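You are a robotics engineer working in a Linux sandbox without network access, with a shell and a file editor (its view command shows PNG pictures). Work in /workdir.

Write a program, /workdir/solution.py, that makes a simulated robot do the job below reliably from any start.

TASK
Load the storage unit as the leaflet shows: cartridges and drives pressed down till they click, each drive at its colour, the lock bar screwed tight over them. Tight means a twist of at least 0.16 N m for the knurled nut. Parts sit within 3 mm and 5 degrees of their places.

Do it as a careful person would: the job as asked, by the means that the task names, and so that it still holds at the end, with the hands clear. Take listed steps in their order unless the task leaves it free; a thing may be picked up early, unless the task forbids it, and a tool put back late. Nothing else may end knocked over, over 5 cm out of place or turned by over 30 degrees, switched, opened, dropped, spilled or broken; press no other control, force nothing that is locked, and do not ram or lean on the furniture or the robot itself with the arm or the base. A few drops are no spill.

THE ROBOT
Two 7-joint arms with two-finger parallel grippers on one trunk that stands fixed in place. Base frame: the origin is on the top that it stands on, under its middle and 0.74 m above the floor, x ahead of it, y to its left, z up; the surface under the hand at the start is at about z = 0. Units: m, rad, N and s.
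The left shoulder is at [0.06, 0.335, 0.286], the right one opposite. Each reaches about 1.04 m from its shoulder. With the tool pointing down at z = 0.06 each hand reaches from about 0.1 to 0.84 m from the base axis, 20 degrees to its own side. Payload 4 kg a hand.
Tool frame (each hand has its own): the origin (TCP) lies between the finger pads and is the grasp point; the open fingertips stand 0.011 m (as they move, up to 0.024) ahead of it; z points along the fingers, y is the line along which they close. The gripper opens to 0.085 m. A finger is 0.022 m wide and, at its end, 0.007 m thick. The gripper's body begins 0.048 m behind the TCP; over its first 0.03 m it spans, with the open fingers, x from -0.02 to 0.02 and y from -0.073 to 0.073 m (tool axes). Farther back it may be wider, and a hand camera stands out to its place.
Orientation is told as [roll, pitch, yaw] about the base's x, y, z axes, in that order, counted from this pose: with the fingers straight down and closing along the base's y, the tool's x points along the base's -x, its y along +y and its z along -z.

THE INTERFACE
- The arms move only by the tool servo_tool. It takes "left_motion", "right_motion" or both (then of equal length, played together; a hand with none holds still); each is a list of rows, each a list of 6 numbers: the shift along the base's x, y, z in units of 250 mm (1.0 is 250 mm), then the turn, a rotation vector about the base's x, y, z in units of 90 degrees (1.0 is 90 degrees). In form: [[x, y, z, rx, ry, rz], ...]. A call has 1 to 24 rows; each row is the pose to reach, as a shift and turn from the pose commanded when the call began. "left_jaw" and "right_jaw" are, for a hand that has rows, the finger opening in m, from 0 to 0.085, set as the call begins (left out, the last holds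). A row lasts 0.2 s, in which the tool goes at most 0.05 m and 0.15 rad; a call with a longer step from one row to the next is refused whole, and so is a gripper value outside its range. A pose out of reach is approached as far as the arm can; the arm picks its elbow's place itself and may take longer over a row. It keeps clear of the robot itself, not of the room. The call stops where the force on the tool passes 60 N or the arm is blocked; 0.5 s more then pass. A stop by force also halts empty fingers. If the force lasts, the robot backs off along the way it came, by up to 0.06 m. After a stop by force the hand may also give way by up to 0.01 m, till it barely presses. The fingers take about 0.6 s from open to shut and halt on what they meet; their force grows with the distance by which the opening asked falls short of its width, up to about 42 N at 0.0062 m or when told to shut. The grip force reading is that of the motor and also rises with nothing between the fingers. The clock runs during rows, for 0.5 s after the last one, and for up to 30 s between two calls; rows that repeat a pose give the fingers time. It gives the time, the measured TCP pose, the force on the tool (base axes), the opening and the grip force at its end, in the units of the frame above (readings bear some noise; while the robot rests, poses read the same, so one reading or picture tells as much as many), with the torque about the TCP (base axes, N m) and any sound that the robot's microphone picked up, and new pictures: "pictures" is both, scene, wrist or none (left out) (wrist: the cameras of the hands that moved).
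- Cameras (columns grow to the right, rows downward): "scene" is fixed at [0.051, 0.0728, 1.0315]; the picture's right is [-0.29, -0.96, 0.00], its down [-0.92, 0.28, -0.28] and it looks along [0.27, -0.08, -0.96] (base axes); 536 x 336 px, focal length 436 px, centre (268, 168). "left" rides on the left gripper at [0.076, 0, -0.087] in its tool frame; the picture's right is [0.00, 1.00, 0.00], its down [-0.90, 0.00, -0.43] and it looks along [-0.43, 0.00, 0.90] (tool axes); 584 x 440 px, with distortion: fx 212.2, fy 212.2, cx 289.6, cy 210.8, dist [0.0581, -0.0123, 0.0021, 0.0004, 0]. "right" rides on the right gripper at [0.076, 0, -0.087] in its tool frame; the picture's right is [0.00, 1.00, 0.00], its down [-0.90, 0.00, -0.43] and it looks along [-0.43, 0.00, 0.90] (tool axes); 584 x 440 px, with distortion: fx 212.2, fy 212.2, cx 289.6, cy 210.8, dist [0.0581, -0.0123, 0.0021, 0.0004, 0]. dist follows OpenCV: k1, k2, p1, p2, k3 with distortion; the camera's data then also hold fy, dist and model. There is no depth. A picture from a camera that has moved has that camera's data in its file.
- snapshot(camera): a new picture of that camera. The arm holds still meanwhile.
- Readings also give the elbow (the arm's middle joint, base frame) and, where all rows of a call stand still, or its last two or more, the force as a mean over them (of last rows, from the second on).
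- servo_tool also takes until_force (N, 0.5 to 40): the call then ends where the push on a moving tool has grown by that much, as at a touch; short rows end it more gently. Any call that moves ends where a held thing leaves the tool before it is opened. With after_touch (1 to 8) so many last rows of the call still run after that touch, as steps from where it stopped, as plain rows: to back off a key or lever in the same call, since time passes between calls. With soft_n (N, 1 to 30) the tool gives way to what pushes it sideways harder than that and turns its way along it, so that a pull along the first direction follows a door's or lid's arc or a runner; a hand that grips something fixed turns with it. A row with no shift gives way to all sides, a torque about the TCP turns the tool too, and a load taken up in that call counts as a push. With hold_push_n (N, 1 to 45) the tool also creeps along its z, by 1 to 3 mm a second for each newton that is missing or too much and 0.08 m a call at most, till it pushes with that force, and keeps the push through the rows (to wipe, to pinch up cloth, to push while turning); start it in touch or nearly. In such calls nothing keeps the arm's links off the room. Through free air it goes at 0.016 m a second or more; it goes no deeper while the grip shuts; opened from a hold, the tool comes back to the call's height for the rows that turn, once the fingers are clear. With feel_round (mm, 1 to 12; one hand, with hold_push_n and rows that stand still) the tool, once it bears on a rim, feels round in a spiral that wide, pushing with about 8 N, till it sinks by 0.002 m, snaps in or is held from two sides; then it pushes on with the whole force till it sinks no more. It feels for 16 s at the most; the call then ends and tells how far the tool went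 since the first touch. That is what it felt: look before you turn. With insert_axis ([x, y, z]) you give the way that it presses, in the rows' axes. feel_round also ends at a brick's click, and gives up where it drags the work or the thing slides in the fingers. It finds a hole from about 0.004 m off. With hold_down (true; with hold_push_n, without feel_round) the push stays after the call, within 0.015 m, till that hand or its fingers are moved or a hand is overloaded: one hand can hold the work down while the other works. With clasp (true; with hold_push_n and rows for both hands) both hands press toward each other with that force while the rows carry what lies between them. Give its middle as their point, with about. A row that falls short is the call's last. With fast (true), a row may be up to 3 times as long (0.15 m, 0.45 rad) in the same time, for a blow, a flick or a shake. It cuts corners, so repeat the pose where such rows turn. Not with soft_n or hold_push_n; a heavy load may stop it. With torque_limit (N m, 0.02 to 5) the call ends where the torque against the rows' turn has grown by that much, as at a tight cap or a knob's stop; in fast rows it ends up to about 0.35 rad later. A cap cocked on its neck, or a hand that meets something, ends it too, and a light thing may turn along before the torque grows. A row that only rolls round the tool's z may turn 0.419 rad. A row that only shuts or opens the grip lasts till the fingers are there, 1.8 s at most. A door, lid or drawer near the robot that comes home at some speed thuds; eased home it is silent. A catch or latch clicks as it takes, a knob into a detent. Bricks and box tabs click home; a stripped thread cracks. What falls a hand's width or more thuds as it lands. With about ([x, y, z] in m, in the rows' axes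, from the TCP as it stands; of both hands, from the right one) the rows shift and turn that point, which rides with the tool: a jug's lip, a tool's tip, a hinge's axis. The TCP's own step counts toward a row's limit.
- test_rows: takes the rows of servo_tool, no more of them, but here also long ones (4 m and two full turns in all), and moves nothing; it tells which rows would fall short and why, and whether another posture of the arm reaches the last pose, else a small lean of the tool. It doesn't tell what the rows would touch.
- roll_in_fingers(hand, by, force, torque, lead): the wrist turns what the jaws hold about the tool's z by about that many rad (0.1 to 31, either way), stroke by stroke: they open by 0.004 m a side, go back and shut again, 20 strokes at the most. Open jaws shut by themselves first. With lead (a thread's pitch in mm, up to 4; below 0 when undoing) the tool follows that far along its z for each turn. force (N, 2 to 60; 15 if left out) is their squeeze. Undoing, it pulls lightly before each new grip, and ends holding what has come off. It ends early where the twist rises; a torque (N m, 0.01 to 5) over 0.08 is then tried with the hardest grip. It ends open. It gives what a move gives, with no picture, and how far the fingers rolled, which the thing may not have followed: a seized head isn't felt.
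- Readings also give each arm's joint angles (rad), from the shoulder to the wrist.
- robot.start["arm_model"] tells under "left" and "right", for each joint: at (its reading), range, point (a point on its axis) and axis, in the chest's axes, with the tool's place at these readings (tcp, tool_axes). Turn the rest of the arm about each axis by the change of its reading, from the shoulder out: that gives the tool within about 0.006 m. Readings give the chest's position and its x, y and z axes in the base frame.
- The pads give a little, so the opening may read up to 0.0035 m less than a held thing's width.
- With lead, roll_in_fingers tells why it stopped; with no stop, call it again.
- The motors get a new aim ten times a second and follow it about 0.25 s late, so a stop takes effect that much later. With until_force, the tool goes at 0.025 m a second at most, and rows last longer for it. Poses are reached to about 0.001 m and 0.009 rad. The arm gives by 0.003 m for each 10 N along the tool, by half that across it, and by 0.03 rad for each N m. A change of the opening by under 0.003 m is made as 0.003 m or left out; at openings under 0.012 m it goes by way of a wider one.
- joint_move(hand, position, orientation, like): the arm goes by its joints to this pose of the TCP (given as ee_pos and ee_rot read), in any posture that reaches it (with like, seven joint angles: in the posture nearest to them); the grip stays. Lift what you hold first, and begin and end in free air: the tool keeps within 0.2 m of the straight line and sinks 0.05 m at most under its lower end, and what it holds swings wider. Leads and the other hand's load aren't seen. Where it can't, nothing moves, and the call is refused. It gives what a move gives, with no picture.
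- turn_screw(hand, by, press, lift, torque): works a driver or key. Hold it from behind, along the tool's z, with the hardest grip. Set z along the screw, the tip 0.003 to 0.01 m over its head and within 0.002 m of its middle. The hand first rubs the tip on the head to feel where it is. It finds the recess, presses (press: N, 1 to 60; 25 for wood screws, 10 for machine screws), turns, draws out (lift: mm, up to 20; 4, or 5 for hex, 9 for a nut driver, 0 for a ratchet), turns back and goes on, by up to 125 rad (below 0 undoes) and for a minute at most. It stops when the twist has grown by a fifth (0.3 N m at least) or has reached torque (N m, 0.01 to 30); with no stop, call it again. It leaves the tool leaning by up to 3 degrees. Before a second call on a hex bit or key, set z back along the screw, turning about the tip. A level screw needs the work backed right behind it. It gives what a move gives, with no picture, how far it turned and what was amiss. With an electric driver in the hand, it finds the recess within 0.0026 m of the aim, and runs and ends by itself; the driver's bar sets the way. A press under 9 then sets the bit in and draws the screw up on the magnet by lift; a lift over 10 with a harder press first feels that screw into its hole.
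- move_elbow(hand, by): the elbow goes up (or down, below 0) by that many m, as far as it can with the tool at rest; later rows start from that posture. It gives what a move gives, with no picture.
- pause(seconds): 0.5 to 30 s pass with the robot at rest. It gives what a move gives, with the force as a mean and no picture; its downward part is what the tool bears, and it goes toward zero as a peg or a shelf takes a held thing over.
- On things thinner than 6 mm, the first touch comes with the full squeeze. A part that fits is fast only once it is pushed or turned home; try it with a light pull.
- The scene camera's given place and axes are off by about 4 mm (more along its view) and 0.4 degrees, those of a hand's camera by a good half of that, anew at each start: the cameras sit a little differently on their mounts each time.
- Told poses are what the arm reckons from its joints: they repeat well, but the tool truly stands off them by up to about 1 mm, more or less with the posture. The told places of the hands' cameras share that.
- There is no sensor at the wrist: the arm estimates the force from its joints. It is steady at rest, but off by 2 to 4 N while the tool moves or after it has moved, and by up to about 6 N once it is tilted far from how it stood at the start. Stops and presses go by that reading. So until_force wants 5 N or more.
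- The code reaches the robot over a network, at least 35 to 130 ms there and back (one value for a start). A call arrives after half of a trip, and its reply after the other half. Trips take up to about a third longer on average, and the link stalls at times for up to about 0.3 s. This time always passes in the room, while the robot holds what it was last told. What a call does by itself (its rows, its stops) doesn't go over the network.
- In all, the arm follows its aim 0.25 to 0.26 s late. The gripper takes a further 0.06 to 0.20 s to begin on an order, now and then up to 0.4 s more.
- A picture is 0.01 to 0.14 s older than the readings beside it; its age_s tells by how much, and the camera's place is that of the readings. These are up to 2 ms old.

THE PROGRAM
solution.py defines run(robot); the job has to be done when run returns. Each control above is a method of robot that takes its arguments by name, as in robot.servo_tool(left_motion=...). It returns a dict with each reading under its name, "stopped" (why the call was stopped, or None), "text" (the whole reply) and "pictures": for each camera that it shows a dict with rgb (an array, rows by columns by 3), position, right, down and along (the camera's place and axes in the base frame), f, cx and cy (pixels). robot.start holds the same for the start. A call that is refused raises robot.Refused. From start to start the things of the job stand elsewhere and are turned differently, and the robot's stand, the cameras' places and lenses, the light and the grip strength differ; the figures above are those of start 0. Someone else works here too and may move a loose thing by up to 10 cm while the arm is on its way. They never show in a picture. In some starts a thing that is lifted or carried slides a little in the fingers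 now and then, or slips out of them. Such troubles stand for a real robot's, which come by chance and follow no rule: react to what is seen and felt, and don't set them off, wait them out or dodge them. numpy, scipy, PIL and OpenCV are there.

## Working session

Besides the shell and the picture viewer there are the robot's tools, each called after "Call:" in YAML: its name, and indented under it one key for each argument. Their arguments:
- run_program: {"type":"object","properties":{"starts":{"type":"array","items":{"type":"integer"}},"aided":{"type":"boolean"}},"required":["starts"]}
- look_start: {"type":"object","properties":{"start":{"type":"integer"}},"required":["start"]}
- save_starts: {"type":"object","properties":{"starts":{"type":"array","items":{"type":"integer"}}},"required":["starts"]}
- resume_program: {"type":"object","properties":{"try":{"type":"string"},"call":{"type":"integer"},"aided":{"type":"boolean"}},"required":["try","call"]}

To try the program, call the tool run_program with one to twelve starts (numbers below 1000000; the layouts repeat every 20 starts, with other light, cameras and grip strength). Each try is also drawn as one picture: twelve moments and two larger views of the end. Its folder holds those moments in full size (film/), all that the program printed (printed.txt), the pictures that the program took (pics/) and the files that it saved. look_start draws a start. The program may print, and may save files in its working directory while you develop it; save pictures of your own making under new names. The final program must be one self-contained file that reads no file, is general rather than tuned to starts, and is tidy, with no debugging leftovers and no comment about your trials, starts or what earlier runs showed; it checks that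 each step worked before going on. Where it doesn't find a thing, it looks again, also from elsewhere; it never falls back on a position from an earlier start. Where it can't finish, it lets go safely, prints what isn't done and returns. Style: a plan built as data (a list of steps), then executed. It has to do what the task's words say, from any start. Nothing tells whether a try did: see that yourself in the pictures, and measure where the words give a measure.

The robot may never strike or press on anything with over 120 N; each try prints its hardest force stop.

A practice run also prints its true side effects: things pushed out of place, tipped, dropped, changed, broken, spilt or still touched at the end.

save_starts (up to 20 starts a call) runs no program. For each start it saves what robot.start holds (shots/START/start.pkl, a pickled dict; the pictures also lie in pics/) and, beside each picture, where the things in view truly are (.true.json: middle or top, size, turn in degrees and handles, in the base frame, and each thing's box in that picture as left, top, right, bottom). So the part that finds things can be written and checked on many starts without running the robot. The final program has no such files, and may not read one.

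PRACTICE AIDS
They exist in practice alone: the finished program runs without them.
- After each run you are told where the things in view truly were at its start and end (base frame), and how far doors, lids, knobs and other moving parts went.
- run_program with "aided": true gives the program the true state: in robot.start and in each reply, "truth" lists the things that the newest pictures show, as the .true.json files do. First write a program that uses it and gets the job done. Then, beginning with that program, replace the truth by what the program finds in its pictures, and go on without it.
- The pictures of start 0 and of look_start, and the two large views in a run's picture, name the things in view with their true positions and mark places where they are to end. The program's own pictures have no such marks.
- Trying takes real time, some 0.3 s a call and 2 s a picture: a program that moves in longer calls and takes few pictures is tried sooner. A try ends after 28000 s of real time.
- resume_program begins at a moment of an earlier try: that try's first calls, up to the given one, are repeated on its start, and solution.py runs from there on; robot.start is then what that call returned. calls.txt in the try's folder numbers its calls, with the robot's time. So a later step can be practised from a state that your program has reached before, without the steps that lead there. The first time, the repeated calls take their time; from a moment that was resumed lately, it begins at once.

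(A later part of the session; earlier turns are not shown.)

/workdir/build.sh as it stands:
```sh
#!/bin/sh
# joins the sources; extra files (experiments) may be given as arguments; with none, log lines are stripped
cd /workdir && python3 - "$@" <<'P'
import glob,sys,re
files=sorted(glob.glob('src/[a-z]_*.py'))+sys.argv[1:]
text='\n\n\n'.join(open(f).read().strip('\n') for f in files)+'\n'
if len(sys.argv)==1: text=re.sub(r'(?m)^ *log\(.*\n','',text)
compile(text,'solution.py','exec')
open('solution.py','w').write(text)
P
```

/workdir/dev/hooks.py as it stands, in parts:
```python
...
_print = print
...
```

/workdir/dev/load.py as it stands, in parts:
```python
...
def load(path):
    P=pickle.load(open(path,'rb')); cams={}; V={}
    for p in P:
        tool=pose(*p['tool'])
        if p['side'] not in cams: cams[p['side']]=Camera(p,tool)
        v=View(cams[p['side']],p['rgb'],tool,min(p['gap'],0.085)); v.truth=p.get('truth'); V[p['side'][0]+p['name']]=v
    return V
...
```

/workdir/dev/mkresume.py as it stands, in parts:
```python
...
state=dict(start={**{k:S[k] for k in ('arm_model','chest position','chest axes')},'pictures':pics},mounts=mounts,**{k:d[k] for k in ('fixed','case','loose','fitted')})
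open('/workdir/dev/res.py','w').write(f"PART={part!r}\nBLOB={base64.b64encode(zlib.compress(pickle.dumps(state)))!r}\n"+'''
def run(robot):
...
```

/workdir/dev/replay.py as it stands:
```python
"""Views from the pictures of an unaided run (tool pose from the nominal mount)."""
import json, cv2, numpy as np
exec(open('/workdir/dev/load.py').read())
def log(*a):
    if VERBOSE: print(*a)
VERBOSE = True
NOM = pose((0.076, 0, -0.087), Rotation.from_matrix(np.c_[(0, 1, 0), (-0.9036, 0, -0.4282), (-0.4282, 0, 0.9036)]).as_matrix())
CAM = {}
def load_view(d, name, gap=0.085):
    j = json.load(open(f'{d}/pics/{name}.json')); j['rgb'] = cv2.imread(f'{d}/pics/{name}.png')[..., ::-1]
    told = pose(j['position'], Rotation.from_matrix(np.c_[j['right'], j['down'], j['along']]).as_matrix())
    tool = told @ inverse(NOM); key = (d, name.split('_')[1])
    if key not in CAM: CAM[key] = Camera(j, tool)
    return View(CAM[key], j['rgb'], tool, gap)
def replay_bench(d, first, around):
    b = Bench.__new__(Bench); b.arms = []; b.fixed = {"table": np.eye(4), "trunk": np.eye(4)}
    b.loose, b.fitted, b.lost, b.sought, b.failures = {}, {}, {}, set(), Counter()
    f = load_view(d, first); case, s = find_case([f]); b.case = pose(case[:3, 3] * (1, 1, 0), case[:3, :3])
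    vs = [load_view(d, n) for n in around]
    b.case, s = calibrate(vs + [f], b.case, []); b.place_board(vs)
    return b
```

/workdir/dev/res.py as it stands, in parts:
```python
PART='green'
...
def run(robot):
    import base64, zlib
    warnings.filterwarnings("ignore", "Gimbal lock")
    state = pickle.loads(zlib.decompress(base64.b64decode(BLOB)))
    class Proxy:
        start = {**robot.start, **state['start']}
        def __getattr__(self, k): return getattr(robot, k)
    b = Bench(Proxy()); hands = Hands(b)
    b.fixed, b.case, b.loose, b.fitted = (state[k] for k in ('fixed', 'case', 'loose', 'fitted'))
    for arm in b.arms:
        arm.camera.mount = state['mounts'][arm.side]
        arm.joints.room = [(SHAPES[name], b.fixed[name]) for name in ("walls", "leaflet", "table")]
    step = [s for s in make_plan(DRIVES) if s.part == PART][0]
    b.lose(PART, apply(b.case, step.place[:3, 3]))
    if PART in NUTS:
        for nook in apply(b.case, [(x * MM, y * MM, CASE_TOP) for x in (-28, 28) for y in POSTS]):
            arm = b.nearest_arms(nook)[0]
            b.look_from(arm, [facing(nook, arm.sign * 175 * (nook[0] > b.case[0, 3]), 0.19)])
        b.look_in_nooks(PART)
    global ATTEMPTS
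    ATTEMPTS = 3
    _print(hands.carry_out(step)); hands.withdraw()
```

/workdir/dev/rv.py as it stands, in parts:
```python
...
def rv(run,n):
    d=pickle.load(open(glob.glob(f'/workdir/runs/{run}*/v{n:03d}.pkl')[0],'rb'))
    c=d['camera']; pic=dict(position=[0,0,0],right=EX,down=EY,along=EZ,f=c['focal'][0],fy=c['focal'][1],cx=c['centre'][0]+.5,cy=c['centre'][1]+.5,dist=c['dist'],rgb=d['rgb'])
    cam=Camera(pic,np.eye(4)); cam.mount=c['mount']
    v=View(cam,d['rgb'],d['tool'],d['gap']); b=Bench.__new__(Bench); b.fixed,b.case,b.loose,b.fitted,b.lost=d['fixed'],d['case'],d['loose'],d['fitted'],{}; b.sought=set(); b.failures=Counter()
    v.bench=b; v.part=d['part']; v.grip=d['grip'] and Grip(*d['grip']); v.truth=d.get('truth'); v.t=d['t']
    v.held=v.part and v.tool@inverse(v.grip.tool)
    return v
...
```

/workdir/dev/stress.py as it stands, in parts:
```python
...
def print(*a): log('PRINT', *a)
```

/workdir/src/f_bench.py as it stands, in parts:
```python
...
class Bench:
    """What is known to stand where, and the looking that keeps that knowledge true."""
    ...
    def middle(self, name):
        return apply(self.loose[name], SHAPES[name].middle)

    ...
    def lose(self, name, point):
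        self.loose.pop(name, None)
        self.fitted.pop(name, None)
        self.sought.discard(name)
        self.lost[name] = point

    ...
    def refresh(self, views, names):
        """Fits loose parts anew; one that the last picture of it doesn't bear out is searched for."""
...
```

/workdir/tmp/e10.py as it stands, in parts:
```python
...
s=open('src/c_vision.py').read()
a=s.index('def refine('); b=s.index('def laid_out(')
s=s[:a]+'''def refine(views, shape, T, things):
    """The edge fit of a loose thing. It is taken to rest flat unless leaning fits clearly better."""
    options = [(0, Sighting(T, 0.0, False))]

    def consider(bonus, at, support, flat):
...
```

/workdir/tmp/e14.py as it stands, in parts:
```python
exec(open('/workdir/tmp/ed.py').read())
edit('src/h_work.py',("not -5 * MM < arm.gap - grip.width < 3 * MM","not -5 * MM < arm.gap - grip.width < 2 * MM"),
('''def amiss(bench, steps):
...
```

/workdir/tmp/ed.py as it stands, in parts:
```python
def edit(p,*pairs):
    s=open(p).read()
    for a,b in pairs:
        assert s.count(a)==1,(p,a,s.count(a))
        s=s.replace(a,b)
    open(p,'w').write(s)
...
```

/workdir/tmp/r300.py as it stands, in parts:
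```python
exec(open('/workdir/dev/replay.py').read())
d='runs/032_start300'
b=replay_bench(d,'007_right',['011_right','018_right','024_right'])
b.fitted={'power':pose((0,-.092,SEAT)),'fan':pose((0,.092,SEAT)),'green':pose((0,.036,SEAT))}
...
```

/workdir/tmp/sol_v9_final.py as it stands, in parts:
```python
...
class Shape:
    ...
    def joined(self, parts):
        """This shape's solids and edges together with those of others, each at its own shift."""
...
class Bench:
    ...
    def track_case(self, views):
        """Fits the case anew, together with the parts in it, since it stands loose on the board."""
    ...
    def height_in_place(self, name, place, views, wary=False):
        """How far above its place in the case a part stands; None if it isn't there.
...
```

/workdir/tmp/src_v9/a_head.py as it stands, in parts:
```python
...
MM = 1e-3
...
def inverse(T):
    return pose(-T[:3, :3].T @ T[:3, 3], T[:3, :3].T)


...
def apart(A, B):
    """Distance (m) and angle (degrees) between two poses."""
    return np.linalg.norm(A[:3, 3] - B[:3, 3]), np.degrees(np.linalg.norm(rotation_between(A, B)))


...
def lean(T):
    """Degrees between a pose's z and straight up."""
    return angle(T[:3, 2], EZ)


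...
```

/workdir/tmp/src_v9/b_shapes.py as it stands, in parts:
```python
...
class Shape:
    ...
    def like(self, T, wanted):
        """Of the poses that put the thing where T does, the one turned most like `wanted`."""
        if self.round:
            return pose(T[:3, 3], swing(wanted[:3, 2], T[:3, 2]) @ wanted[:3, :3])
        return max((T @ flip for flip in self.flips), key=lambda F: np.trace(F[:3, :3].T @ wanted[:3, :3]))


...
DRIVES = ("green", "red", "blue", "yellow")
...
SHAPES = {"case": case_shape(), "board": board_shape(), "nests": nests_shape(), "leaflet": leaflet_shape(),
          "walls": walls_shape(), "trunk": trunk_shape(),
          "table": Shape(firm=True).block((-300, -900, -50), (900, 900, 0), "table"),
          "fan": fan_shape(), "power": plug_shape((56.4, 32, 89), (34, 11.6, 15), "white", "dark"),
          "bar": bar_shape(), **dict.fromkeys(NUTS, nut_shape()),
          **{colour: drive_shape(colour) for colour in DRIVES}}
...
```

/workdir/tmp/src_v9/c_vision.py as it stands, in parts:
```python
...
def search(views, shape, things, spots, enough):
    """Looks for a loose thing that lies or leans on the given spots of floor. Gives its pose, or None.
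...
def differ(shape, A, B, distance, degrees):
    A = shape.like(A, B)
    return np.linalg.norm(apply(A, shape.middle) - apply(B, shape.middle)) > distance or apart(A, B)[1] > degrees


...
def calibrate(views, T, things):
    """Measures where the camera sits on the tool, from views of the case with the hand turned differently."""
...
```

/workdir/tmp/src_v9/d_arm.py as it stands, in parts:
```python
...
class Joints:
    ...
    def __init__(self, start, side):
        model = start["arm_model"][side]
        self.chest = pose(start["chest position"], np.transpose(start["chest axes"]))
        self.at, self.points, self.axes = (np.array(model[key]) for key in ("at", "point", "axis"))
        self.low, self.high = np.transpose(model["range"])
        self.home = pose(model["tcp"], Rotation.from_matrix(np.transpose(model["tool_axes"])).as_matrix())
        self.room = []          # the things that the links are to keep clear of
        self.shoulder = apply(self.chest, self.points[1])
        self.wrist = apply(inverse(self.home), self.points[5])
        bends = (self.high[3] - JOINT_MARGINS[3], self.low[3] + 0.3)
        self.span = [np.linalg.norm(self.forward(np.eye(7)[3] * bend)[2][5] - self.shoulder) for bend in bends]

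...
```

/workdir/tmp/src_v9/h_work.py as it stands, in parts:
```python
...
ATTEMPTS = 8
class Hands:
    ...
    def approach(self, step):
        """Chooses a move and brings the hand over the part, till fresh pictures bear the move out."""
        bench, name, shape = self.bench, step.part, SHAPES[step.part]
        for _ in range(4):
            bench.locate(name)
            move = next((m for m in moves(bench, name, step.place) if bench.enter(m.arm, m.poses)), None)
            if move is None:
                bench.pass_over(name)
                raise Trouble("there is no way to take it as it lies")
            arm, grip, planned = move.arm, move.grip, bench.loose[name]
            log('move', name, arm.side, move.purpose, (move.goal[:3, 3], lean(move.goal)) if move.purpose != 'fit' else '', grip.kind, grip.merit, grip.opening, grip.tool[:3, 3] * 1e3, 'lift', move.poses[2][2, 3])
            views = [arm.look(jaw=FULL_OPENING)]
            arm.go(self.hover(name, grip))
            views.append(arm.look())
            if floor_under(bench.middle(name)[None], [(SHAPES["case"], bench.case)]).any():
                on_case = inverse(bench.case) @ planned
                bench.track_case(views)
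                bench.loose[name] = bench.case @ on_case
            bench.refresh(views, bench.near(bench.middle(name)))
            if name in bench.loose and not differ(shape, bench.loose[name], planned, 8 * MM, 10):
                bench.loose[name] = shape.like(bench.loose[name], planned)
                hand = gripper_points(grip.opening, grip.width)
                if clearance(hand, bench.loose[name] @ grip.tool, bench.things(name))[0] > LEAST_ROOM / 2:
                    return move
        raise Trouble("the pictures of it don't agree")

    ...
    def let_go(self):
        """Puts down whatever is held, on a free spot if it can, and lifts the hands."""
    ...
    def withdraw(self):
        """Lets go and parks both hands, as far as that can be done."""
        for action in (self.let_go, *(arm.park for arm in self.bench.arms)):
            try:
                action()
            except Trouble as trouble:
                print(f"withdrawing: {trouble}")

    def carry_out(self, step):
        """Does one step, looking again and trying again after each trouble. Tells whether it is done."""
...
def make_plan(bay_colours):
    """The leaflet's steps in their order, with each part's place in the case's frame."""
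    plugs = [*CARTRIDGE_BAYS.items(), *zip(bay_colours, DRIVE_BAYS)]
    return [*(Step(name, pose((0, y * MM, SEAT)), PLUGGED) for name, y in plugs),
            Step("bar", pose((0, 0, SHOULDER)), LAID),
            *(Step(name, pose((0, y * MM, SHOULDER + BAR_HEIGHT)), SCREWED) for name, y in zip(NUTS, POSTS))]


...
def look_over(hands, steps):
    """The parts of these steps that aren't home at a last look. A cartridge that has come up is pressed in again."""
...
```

View /workdir/tmp/a.png

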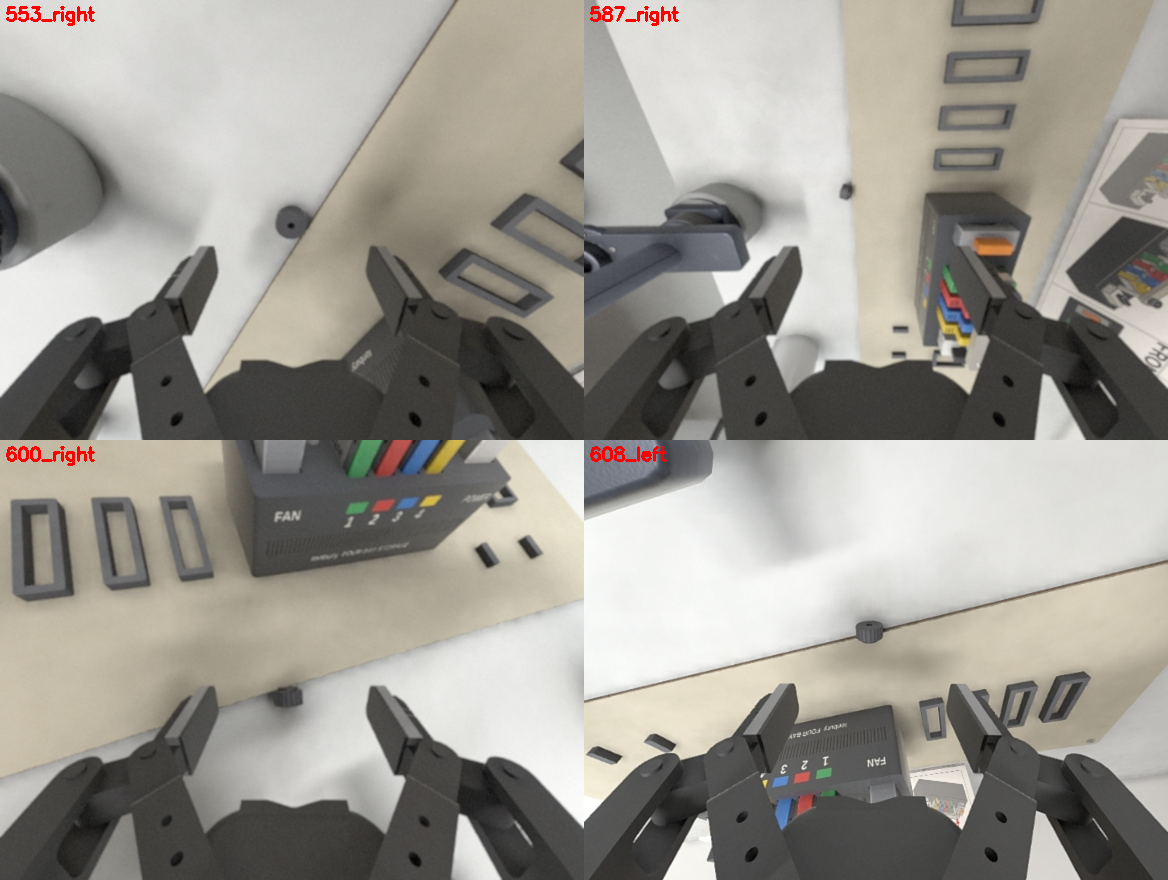

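```bash
cd /workdir && cat > tmp/r314.py <<'E'
exec(open('/workdir/dev/replay.py').read())
d='runs/039_start314'
VERBOSE=False
b=replay_bench(d,'007_right',['012_right','018_right','024_right'])
vs=[load_view(d,n) for n in ('038_left','044_left','050_left','032_left')]
b.case,s=calibrate(vs,b.case,[])
b.fitted={s.part:s.place for s in make_plan(DRIVES) if s.part!='nut 2'}
name='nut 2'; shape=SHAPES[name]
def tell(tag):
    T=b.loose.get(name); print(tag,None if T is None else ((b.middle(name)*1e3).round(1),round(lean(T)),T[:3,2].round(2)))
V=lambda *ns:[load_view(d,n) for n in ns]
b.search(name,V('582_right','587_right','592_right'),np.array([.19,.04,0]),0.06); b.refresh(V('582_right','587_right','592_right'),[name]); tell('around')
VERBOSE=True
def log(*a):
    if a[0]=='refresh': print('    ',a[3].round(1),round(a[4]),round(a[5],2),round(a[6],2),a[7])
for pair in (('598_right','600_right'),('606_left','608_left'),('615_right','617_right'),('624_left','626_left'),('866_right','868_right'),('875_left','877_left'),('899_right','901_right')):
    was=b.loose[name]; b.refresh(V(*pair),[name]); tell(pair[1]); print('     differs',differ(shape,b.loose[name],was,8*MM,10),apart(shape.like(b.loose[name],was),was))
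pickle.dump((b.fixed,b.case,b.loose,b.fitted),open('tmp/b314.pkl','wb'))
for ns in (('598_right','600_right','606_left','608_left'),('600_right','608_left')):
    b.refresh(V(*ns),[name]); tell('pooled')
E
OMP_NUM_THREADS=1 python3 tmp/r314.py; grep -n "def differ" -A8 src/*.py; sed -n '420,430p' src/c_vision.py; grep -c "don't agree" runs/0{19,20,26,34,38}_*/log.txt | grep -v ":0"; grep -c "don't agree" runs/0{21,22,29,32}_*/printed.txt | grep -v ":0"
```

```text
around (array([188.2,  39.9,  11.8]), 90, array([-0.95,  0.32,  0.  ]))
     [ 0.2  0.9 -0. ] 90 0.61 0.71 True
600_right (array([188.4,  40.8,  11.8]), 90, array([-0.96,  0.27,  0.  ]))
     differs False (np.float64(0.0012496185655330686), np.float64(2.68037691868695))
     [-2.  -1.9  1. ] 103 0.92 0.88 False
608_left (array([186.3,  38.9,  12.8]), 103, array([-0.95,  0.21, -0.23]))
     differs True (np.float64(0.003632075797097305), np.float64(13.764833717968264))
     [ 1.6  1.8 -1. ] 90 0.71 0.74 True
617_right (array([187.9,  40.7,  11.8]), 90, array([-0.96,  0.27,  0.  ]))
     differs True (np.float64(0.003406553679461604), np.float64(13.696156124721538))
     [-1.6 -1.8  1. ] 104 0.93 0.9 False
626_left (array([186.3,  39. ,  12.8]), 104, array([-0.95,  0.21, -0.24]))
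     differs True (np.float64(0.003471640423607786), np.float64(14.161380155667649))
     [ 2.3  1.5 -1. ] 90 0.63 0.67 True
868_right (array([188.6,  40.5,  11.8]), 90, array([-0.97,  0.25,  0.  ]))
     differs True (np.float64(0.0038209559411769233), np.float64(13.98903269392171))
     [-2.3 -1.8  1.2] 103 0.94 0.88 False
877_left (array([186.3,  38.7,  13. ]), 103, array([-0.95,  0.21, -0.23]))
     differs True (np.float64(0.004006536672135244), np.float64(13.536522084555303))
     [ 1.9  1.9 -1.2] 90 0.63 0.68 True
901_right (array([188.1,  40.6,  11.8]), 90, array([-0.97,  0.24,  0.  ]))
     differs True (np.float64(0.0037815991231213548), np.float64(13.479483584258011))
     [-0.7 -1.9 -0. ] 90 0.53 0.58 True
pooled (array([187.4,  38.6,  11.8]), 90, array([-0.97,  0.23,  0.  ]))
     [-0.1  0.1  0. ] 90 0.54 0.58 True
pooled (array([187.3,  38.8,  11.8]), 90, array([-0.97,  0.24,  0.  ]))
src/c_vision.py:487:def differ(shape, A, B, distance, degrees):
src/c_vision.py-488-    A = shape.like(A, B)
src/c_vision.py-489-    return np.linalg.norm(apply(A, shape.middle) - apply(B, shape.middle)) > distance or apart(A, B)[1] > degrees
src/c_vision.py-490-
src/c_vision.py-491-
src/c_vision.py-492-def fit_case(views, shape, T, things, slack):
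src/c_vision.py-493-    """The edge fit of the case, also begun a little aside, since its bays look alike."""
src/c_vision.py-494-    best = fit(views, shape, T, things, slack, reaches=(5, 4, 3, 2, 1.5))
src/c_vision.py-495-    for _ in range(3):
        consider_flat(free)
        for _ in range(2):
            free, support = fit(views, shape, bearing(shape, free, things), things, LEANING, reaches=(3, 2, 1.5))
        consider(0.05, free, support, False)
    return max(options, key=lambda option: option[0])[1]


def laid_out(shape, rest, anchors, count):
    """Poses in which a thing, turned as `rest` and to any side, has its telling colour at some of the anchors."""
    batches, odds = [], 1 / (np.arange(len(anchors)) + count / 3)
    for yaw in np.arange(0, 360 if abs(rest[2, 2]) < 0.99 else 1 if shape.round else 180, 15):
runs/038_start412/log.txt:1
```

Call:
save_starts:
  starts: [314]

```text
shots/314: start.pkl, pics/000_scene.true.json, pics/000_right.true.json, pics/000_left.true.json
```

```bash
cd /workdir && cat > tmp/e15.py <<'E'
exec(open('/workdir/tmp/ed.py').read())
edit('src/h_work.py',('''        """Chooses a move and brings the hand over the part, till fresh pictures bear the move out."""
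        bench, name, shape = self.bench, step.part, SHAPES[step.part]
        for _ in range(4):
''','''        """Chooses a move and brings the hand over the part, till fresh pictures bear the move out.

        A leaning part may look differently tilted from each side, so later pictures are given more leeway.
        """
        bench, name, shape = self.bench, step.part, SHAPES[step.part]
        for degrees in (10, 10, 20, 30):
'''),("planned, 8 * MM, 10):","planned, 8 * MM, degrees):"))
E
python3 tmp/e15.py; sed -n '555,568p' runs/039_start314/calls.txt; cat dev/exp_twist.py
```

```text
555 1106.7 s servo_tool
556 1112.2 s servo_tool
557 1115.3 s joint_move
558 1115.3 s test_rows
559 1128.2 s joint_move
560 1128.2 s test_rows
561 1129.0 s servo_tool
562 1130.8 s servo_tool
563 1131.5 s servo_tool
564 1136.7 s servo_tool
565 1149.8 s joint_move
566 1149.9 s test_rows
567 1153.0 s joint_move
568 1153.1 s test_rows
def nut_yaw(r, y):
    t = r.get('truth') or []
    t = t['things'] if isinstance(t, dict) else t
    return next((x['yaw'] for x in t if 'nut' in x['name'] and abs(x['centre'][1] - y) < .01), None)
def sweep(a, y, degs, pics):
    out = []
    for deg in degs:
        r = a.go(R=rpy(y=-90 + deg), **({'pictures': 'wrist'} if pics else {}))
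        out.append(f"{deg}:{r['right_ft_torque'][2]:+.2f}" + (f"({nut_yaw(r, y):.0f})" if pics else ''))
    print(' '.join(out))
def run(robot):
    a = Arm(robot, 'right')
    for y, first in ((0.03, 1), (-0.09, -1)):
        jm(a, (0.355, y, 0.30), rpy(y=-90), like=[1.4, 0.42, 0.7, 1.9, -0.35, 0.95, -1.7])
        a.go((0.355, y, 0.19), jaw=0.04); a.go((0.355, y, 0.172), step=0.005, hold=2)
        print('nut', y, 'open')
        sweep(a, y, range(0, 41, 4), False); sweep(a, y, range(36, -1, -4), False)
        a.go(jaw=0, hold=6); print('gap', a.last['right_finger_gap'], a.last['right_grip_force'])
        if first < 0:
            sweep(a, y, range(0, -41, -4), True); sweep(a, y, range(-36, 61, 4), True); sweep(a, y, range(56, -61, -4), True)
        else:
            sweep(a, y, range(0, 101, 4), True); sweep(a, y, range(96, -61, -4), True)
        a.go(jaw=0.04, hold=3); a.go((0.355, y, 0.30))
```

```bash
cd /workdir && cat > tmp/mk314.py <<'E'
src=open('/workdir/tmp/r314.py').read().split("name='nut 2'")[0]; exec(src)
import base64,zlib
S=pickle.load(open('/workdir/shots/314/start.pkl','rb'))
class R: start=S
mounts={a.side:a.camera.mount@inverse(NOM)@CAM[d,a.side].mount for a in Bench(R()).arms}
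pics={s:{**S['pictures'][s],'rgb':np.zeros_like(S['pictures'][s]['rgb'])} for s in ('left','right')}
state=dict(start={**{k:S[k] for k in ('arm_model','chest position','chest axes')},'pictures':pics},mounts=mounts,fixed=b.fixed,case=b.case,loose={},fitted=b.fitted)
old=open('/workdir/dev/res.py').read().split('\n',2)[2]
old=old[:old.index("    b.lose(PART")]+"    b.lose(PART, np.array([0.19, 0.04, 0]))\n"+old[old.index("    global ATTEMPTS"):].replace("_print(hands.carry_out(step)); hands.withdraw()","_print(hands.carry_out(step)); hands.let_go(); _print(look_over(hands, make_plan(DRIVES))); hands.withdraw()")
open('/workdir/dev/res.py','w').write(f"PART='nut 2'\nBLOB={base64.b64encode(zlib.compress(pickle.dumps(state)))!r}\n"+old)
print({k:v[:3,3] for k,v in mounts.items()},b.case[:3,3],DRIVES)
E
python3 tmp/mk314.py && tail -12 dev/res.py | cut -c1-150 && ./build.sh dev/hooks.py dev/res.py && sed -n '596,604p' runs/039_start314/calls.txt
```

```text
{'right': array([ 0.074,  0.001, -0.089]), 'left': array([ 0.075,  0.001, -0.088])} [ 0.355 -0.079 -0.   ] ('green', 'red', 'blue', 'yellow')
        start = {**robot.start, **state['start']}
        def __getattr__(self, k): return getattr(robot, k)
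    b = Bench(Proxy()); hands = Hands(b)
    b.fixed, b.case, b.loose, b.fitted = (state[k] for k in ('fixed', 'case', 'loose', 'fitted'))
    for arm in b.arms:
        arm.camera.mount = state['mounts'][arm.side]
        arm.joints.room = [(SHAPES[name], b.fixed[name]) for name in ("walls", "leaflet", "table")]
    step = [s for s in make_plan(DRIVES) if s.part == PART][0]
    b.lose(PART, np.array([0.19, 0.04, 0]))
    global ATTEMPTS
    ATTEMPTS = 3
    _print(hands.carry_out(step)); hands.let_go(); _print(look_over(hands, make_plan(DRIVES))); hands.withdraw()
596 1214.2 s joint_move
597 1214.3 s test_rows
598 1217.3 s joint_move
599 1217.4 s test_rows
600 1218.2 s servo_tool
601 1219.9 s servo_tool
602 1220.7 s servo_tool
603 1226.9 s servo_tool
604 1230.0 s joint_move
```

Call:
resume_program:
  try: "039_start314"
  call: 599

```text
start 314: the program ran to its end; ended at 1719 s after 143 calls; force stops 0; side effects: none; picture: runs/041_start314/film.png
truly, at the start (base frame, m): lock bar middle [0.28, -0.3, 0.02], turned -90.0 degrees; green drive caddy middle [0.355, 0.136, 0.064], turned -90.0 degrees; red drive caddy middle [0.355, 0.24, 0.064], turned -90.0 degrees; blue drive caddy middle [0.355, 0.084, 0.064], turned -90.0 degrees; yellow drive caddy middle [0.355, 0.188, 0.064], turned -90.0 degrees; fan cartridge middle [0.357, -0.225, 0.058], turned 88.0 degrees; power cartridge middle [0.455, -0.328, 0.022], turned -134.0 degrees; knurled nut middle [0.122, -0.089, 0.007], turned 110.0 degrees; knurled nut middle [0.18, 0.055, 0.007], turned -45.0 degrees; storage unit leaflet middle [0.63, -0.08, 0.133], turned -90.0 degrees; storage case middle [0.355, -0.08, 0.078], turned -90.0 degrees; beige job board middle [0.355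, -0.08, 0.008], turned -90.0 degrees
truly, at the end (base frame, m): lock bar middle [0.355, -0.079, 0.138], turned -90.0 degrees; green drive caddy middle [0.355, -0.044, 0.074], turned -90.0 degrees; red drive caddy middle [0.355, -0.068, 0.074], turned -90.0 degrees; blue drive caddy middle [0.355, -0.092, 0.074], turned -90.0 degrees; yellow drive caddy middle [0.355, -0.116, 0.074], turned -90.0 degrees; fan cartridge middle [0.355, 0.012, 0.068], turned 90.0 degrees; power cartridge middle [0.355, -0.172, 0.068], turned 90.0 degrees; knurled nut middle [0.355, -0.02, 0.15], turned 79.0 degrees; knurled nut middle [0.355, -0.14, 0.15], turned 63.0 degrees; storage case middle [0.355, -0.08, 0.078], turned -90.0 degrees
True
['green', 'yellow', 'bar', 'nut 1', 'nut 2']
```

```bash
cd /workdir; ./build.sh; grep -v guess runs/041_start314/log.txt | cut -c1-170 | grep -v roll; python3 - <<'E'
import pickle,numpy as np
for r in ('038_start414','039_start314'):
    try:
        for n in (8,9,60):
            d=pickle.load(open(f'/workdir/runs/{r}/v{n:03d}.pkl','rb')); print(r,d['side'],d['camera']['mount'][:3,3].round(4),d['camera']['focal'],d['case'][:3,3].round(4))
    except Exception as e: print(r,'-')
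E
```

```text
1219s c1 p0 SHORT every row is in reach 
1219s c2 p0 SHORT every row is in reach 
1239s c13 p3 search nut 2 [[0.187 0.039 0.007] 180.0]
1239s c13 p3 refresh nut 2 3 [-0.009 0.592 -0.000] 180.0 0.628 0.574 True
1273s c15 p3 move nut 2 left set down [[0.236 0.081 0.020] 180.0] [13 -165] 1.3 0.038 [0.000 6.2 -16.2] lift 0.075
1277s c18 p5 refresh nut 2 2 [-2.1 -3.9 0.000] 180.0 0.617 0.391 True
1277s c18 p5 search nut 2 [[0.187 0.036 0.013] 107.3]
1300s c20 p5 move nut 2 left set down [[0.242 0.077 0.018] 90.0] [24 -165] 1.6 0.028 [-0.306 21.5 7.0] lift 0.077
1304s c23 p7 refresh nut 2 2 [-1.7 1.4 -1.3] 90.0 0.718 0.622 True
1329s c26 p7 move nut 2 right set down [[0.234 0.004 0.009] 25.0] [15 -75] 1.3 0.038 [-5.0 18.5 23.2] lift 0.178
1333s c29 p9 refresh nut 2 2 [-0.828 -2.2 0.013] 90.0 0.565 0.554 True
1340s c34 p9 reach False [0.719 0.006 -0.100]
1341s c35 p9 gap 22.7 23.6
1351s c40 p10 hold nut 2 [6.8 0.023 -11.4] [-0.000 3.1 -0.001] 0.358
1356s c43 p10 set down [-0.522 0.502 3.1]
1371s c48 p10 move nut 2 left fit  [2 0] 1.1 0.032 [0.000 0.000 34.0] lift 0.212
1374s c51 p12 refresh nut 2 2 [0.654 2.1 -2.7] 180.0 0.367 0.331 True
1374s c51 p12 search nut 2 [[0.230 0.010 0.013] 0.000]
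1389s c54 p12 move nut 2 right fit  [13 0] 1.7 0.038 [0.000 0.000 27.0] lift 0.205
1392s c57 p14 refresh nut 2 2 [2.7 -3.9 0.000] 0.000 0.836 0.974 True
1399s c62 p14 reach False [-0.171 0.211 0.506]
1400s c63 p14 gap 23.5 23.6
1406s c67 p15 hold nut 2 [0.788 0.013 -0.978] [0.000 0.396 -0.000] 0.298
1406s c67 p15 case [1.7 -3.0 0.237] 0.237 0.142 0.662
1406s c67 p15 aim 20.2 0.069
1412s c72 p16 hold nut 2 [2.4 0.008 -2.7] [-0.000 -0.221 0.000] 0.263
1412s c72 p16 case [-0.216 -0.352 0.397] 0.635 0.106 0.691
1412s c72 p16 aim 0.826 0.256
1418s c77 p16 lowered [0.538 -59.0 149.3] 
1428s c78 p16 STOP stopped in row 3 (right hand): it sank and bears again, or is held from two sides; the commanded pose is now the measured one [0.354 -0.143 0.174] [0.1
1429s c79 p16 felt [-2.1 -60.3 146.8] [-2.7 -1.2 -2.5] 
1435s c85 p17 case [0.641 0.195 0.151] 0.785 0.002 0.703
1670s c114 p20 case [0.041 -0.479 -1.3] -0.517 -0.029 0.501
1670s c114 p20 in place power [0.010 -0.042 -0.416] 0.218 0.521 0.779
1670s c114 p20 in place fan [-0.092 0.374 9.1] 0.399 0.524 0.782
1670s c114 p20 in place green [0.057 -0.070 -0.687] 0.178 0.445 0.531
1670s c114 p20 in place red [0.076 -0.104 -0.833] 0.189 0.607 0.712
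1670s c114 p20 in place blue [0.071 -0.079 -0.355] 0.120 0.541 0.628
1670s c114 p20 in place yellow [-0.051 0.067 0.450] 0.133 0.358 0.795
1670s c114 p20 in place bar [-0.041 0.060 7.8] 0.092 0.661 0.068
1670s c114 p20 in place nut 1 [-0.173 -0.223 5.5] 0.033 0.400 0.554
1670s c114 p20 in place nut 2 [-0.033 -0.043 0.014] 0.038 0.468 0.769
1702s c119 p21 case [-2.8 2.5 1.2] 0.651 0.110 0.798
1709s c122 p21 pressed 30 -0.732 [ ]
1712s c124 p21 pressed 40 -0.932 [ ]
038_start414 left [ 0.0756 -0.0012 -0.0854] [212.2 212.2] [ 0.3547 -0.0808 -0.    ]
038_start414 right [ 0.0758 -0.002  -0.0877] [212.2 212.2] [ 0.355  -0.0797  0.    ]
038_start414 left [ 0.0755 -0.0019 -0.0885] [212.2 212.2] [ 0.3548 -0.0798 -0.0005]
039_start314 -
```

```bash
cd /workdir && ./build.sh && python3 tmp/unused.py && cp solution.py tmp/sol_v10_final.py && rm -rf tmp/src_v10 && cp -r src tmp/src_v10 && diff tmp/sol_v9_final.py solution.py; md5sum solution.py; cat > tmp/q041.py <<'E'
exec(open('/workdir/dev/rv.py').read())
vs=[rv('041_start314',n) for n in (18,19,20)]; b=vs[-1].bench
for v in vs: v.camera=vs[0].camera
print('before',vs[0].camera.mount[:3,3])
whole=SHAPES['case'].joined([(SHAPES[n],T[:3,3]) for n,T in b.fitted.items()]); keep=SHAPES['case']; SHAPES['case']=whole
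b.case,s=calibrate(vs,b.case,[]); SHAPES['case']=keep
print('after',vs[0].camera.mount[:3,3],s)
b.track_case(vs)
print({st.part:b.height_in_place(st.part,st.place,vs) for st in make_plan(DRIVES)})
E
timeout 60 python3 tmp/q041.py
```

```text
unused def run 2080
2094 lines; >120: 0  >130: 0
1742c1742,1745
<         """Chooses a move and brings the hand over the part, till fresh pictures bear the move out."""
---
>         """Chooses a move and brings the hand over the part, till fresh pictures bear the move out.
> 
>         A leaning part may look differently tilted from each side, so later pictures are given more leeway.
>         """
1744c1747
<         for _ in range(4):
---
>         for degrees in (10, 10, 20, 30):
1759c1762
<             if name in bench.loose and not differ(shape, bench.loose[name], planned, 8 * MM, 10):
---
>             if name in bench.loose and not differ(shape, bench.loose[name], planned, 8 * MM, degrees):
2d70ccfbc012f923065cd5df68f9e022  solution.py
before [ 0.074  0.001 -0.089]
after [ 0.076 -0.001 -0.089] 0.7700427960057061
{'power': np.float64(-0.00041089301817122045), 'fan': np.float64(0.00011764779914687912), 'green': np.float64(-0.00026252433970155864), 'red': np.float64(-0.00014912708593387003), 'blue': np.float64(-0.0006215066961386372), 'yellow': np.float64(-0.00031498123095068456), 'bar': np.float64(0.0003224102030043863), 'nut 1': np.float64(-9.587343740186105e-05), 'nut 2': np.float64(-0.00010874164440866085)}
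```

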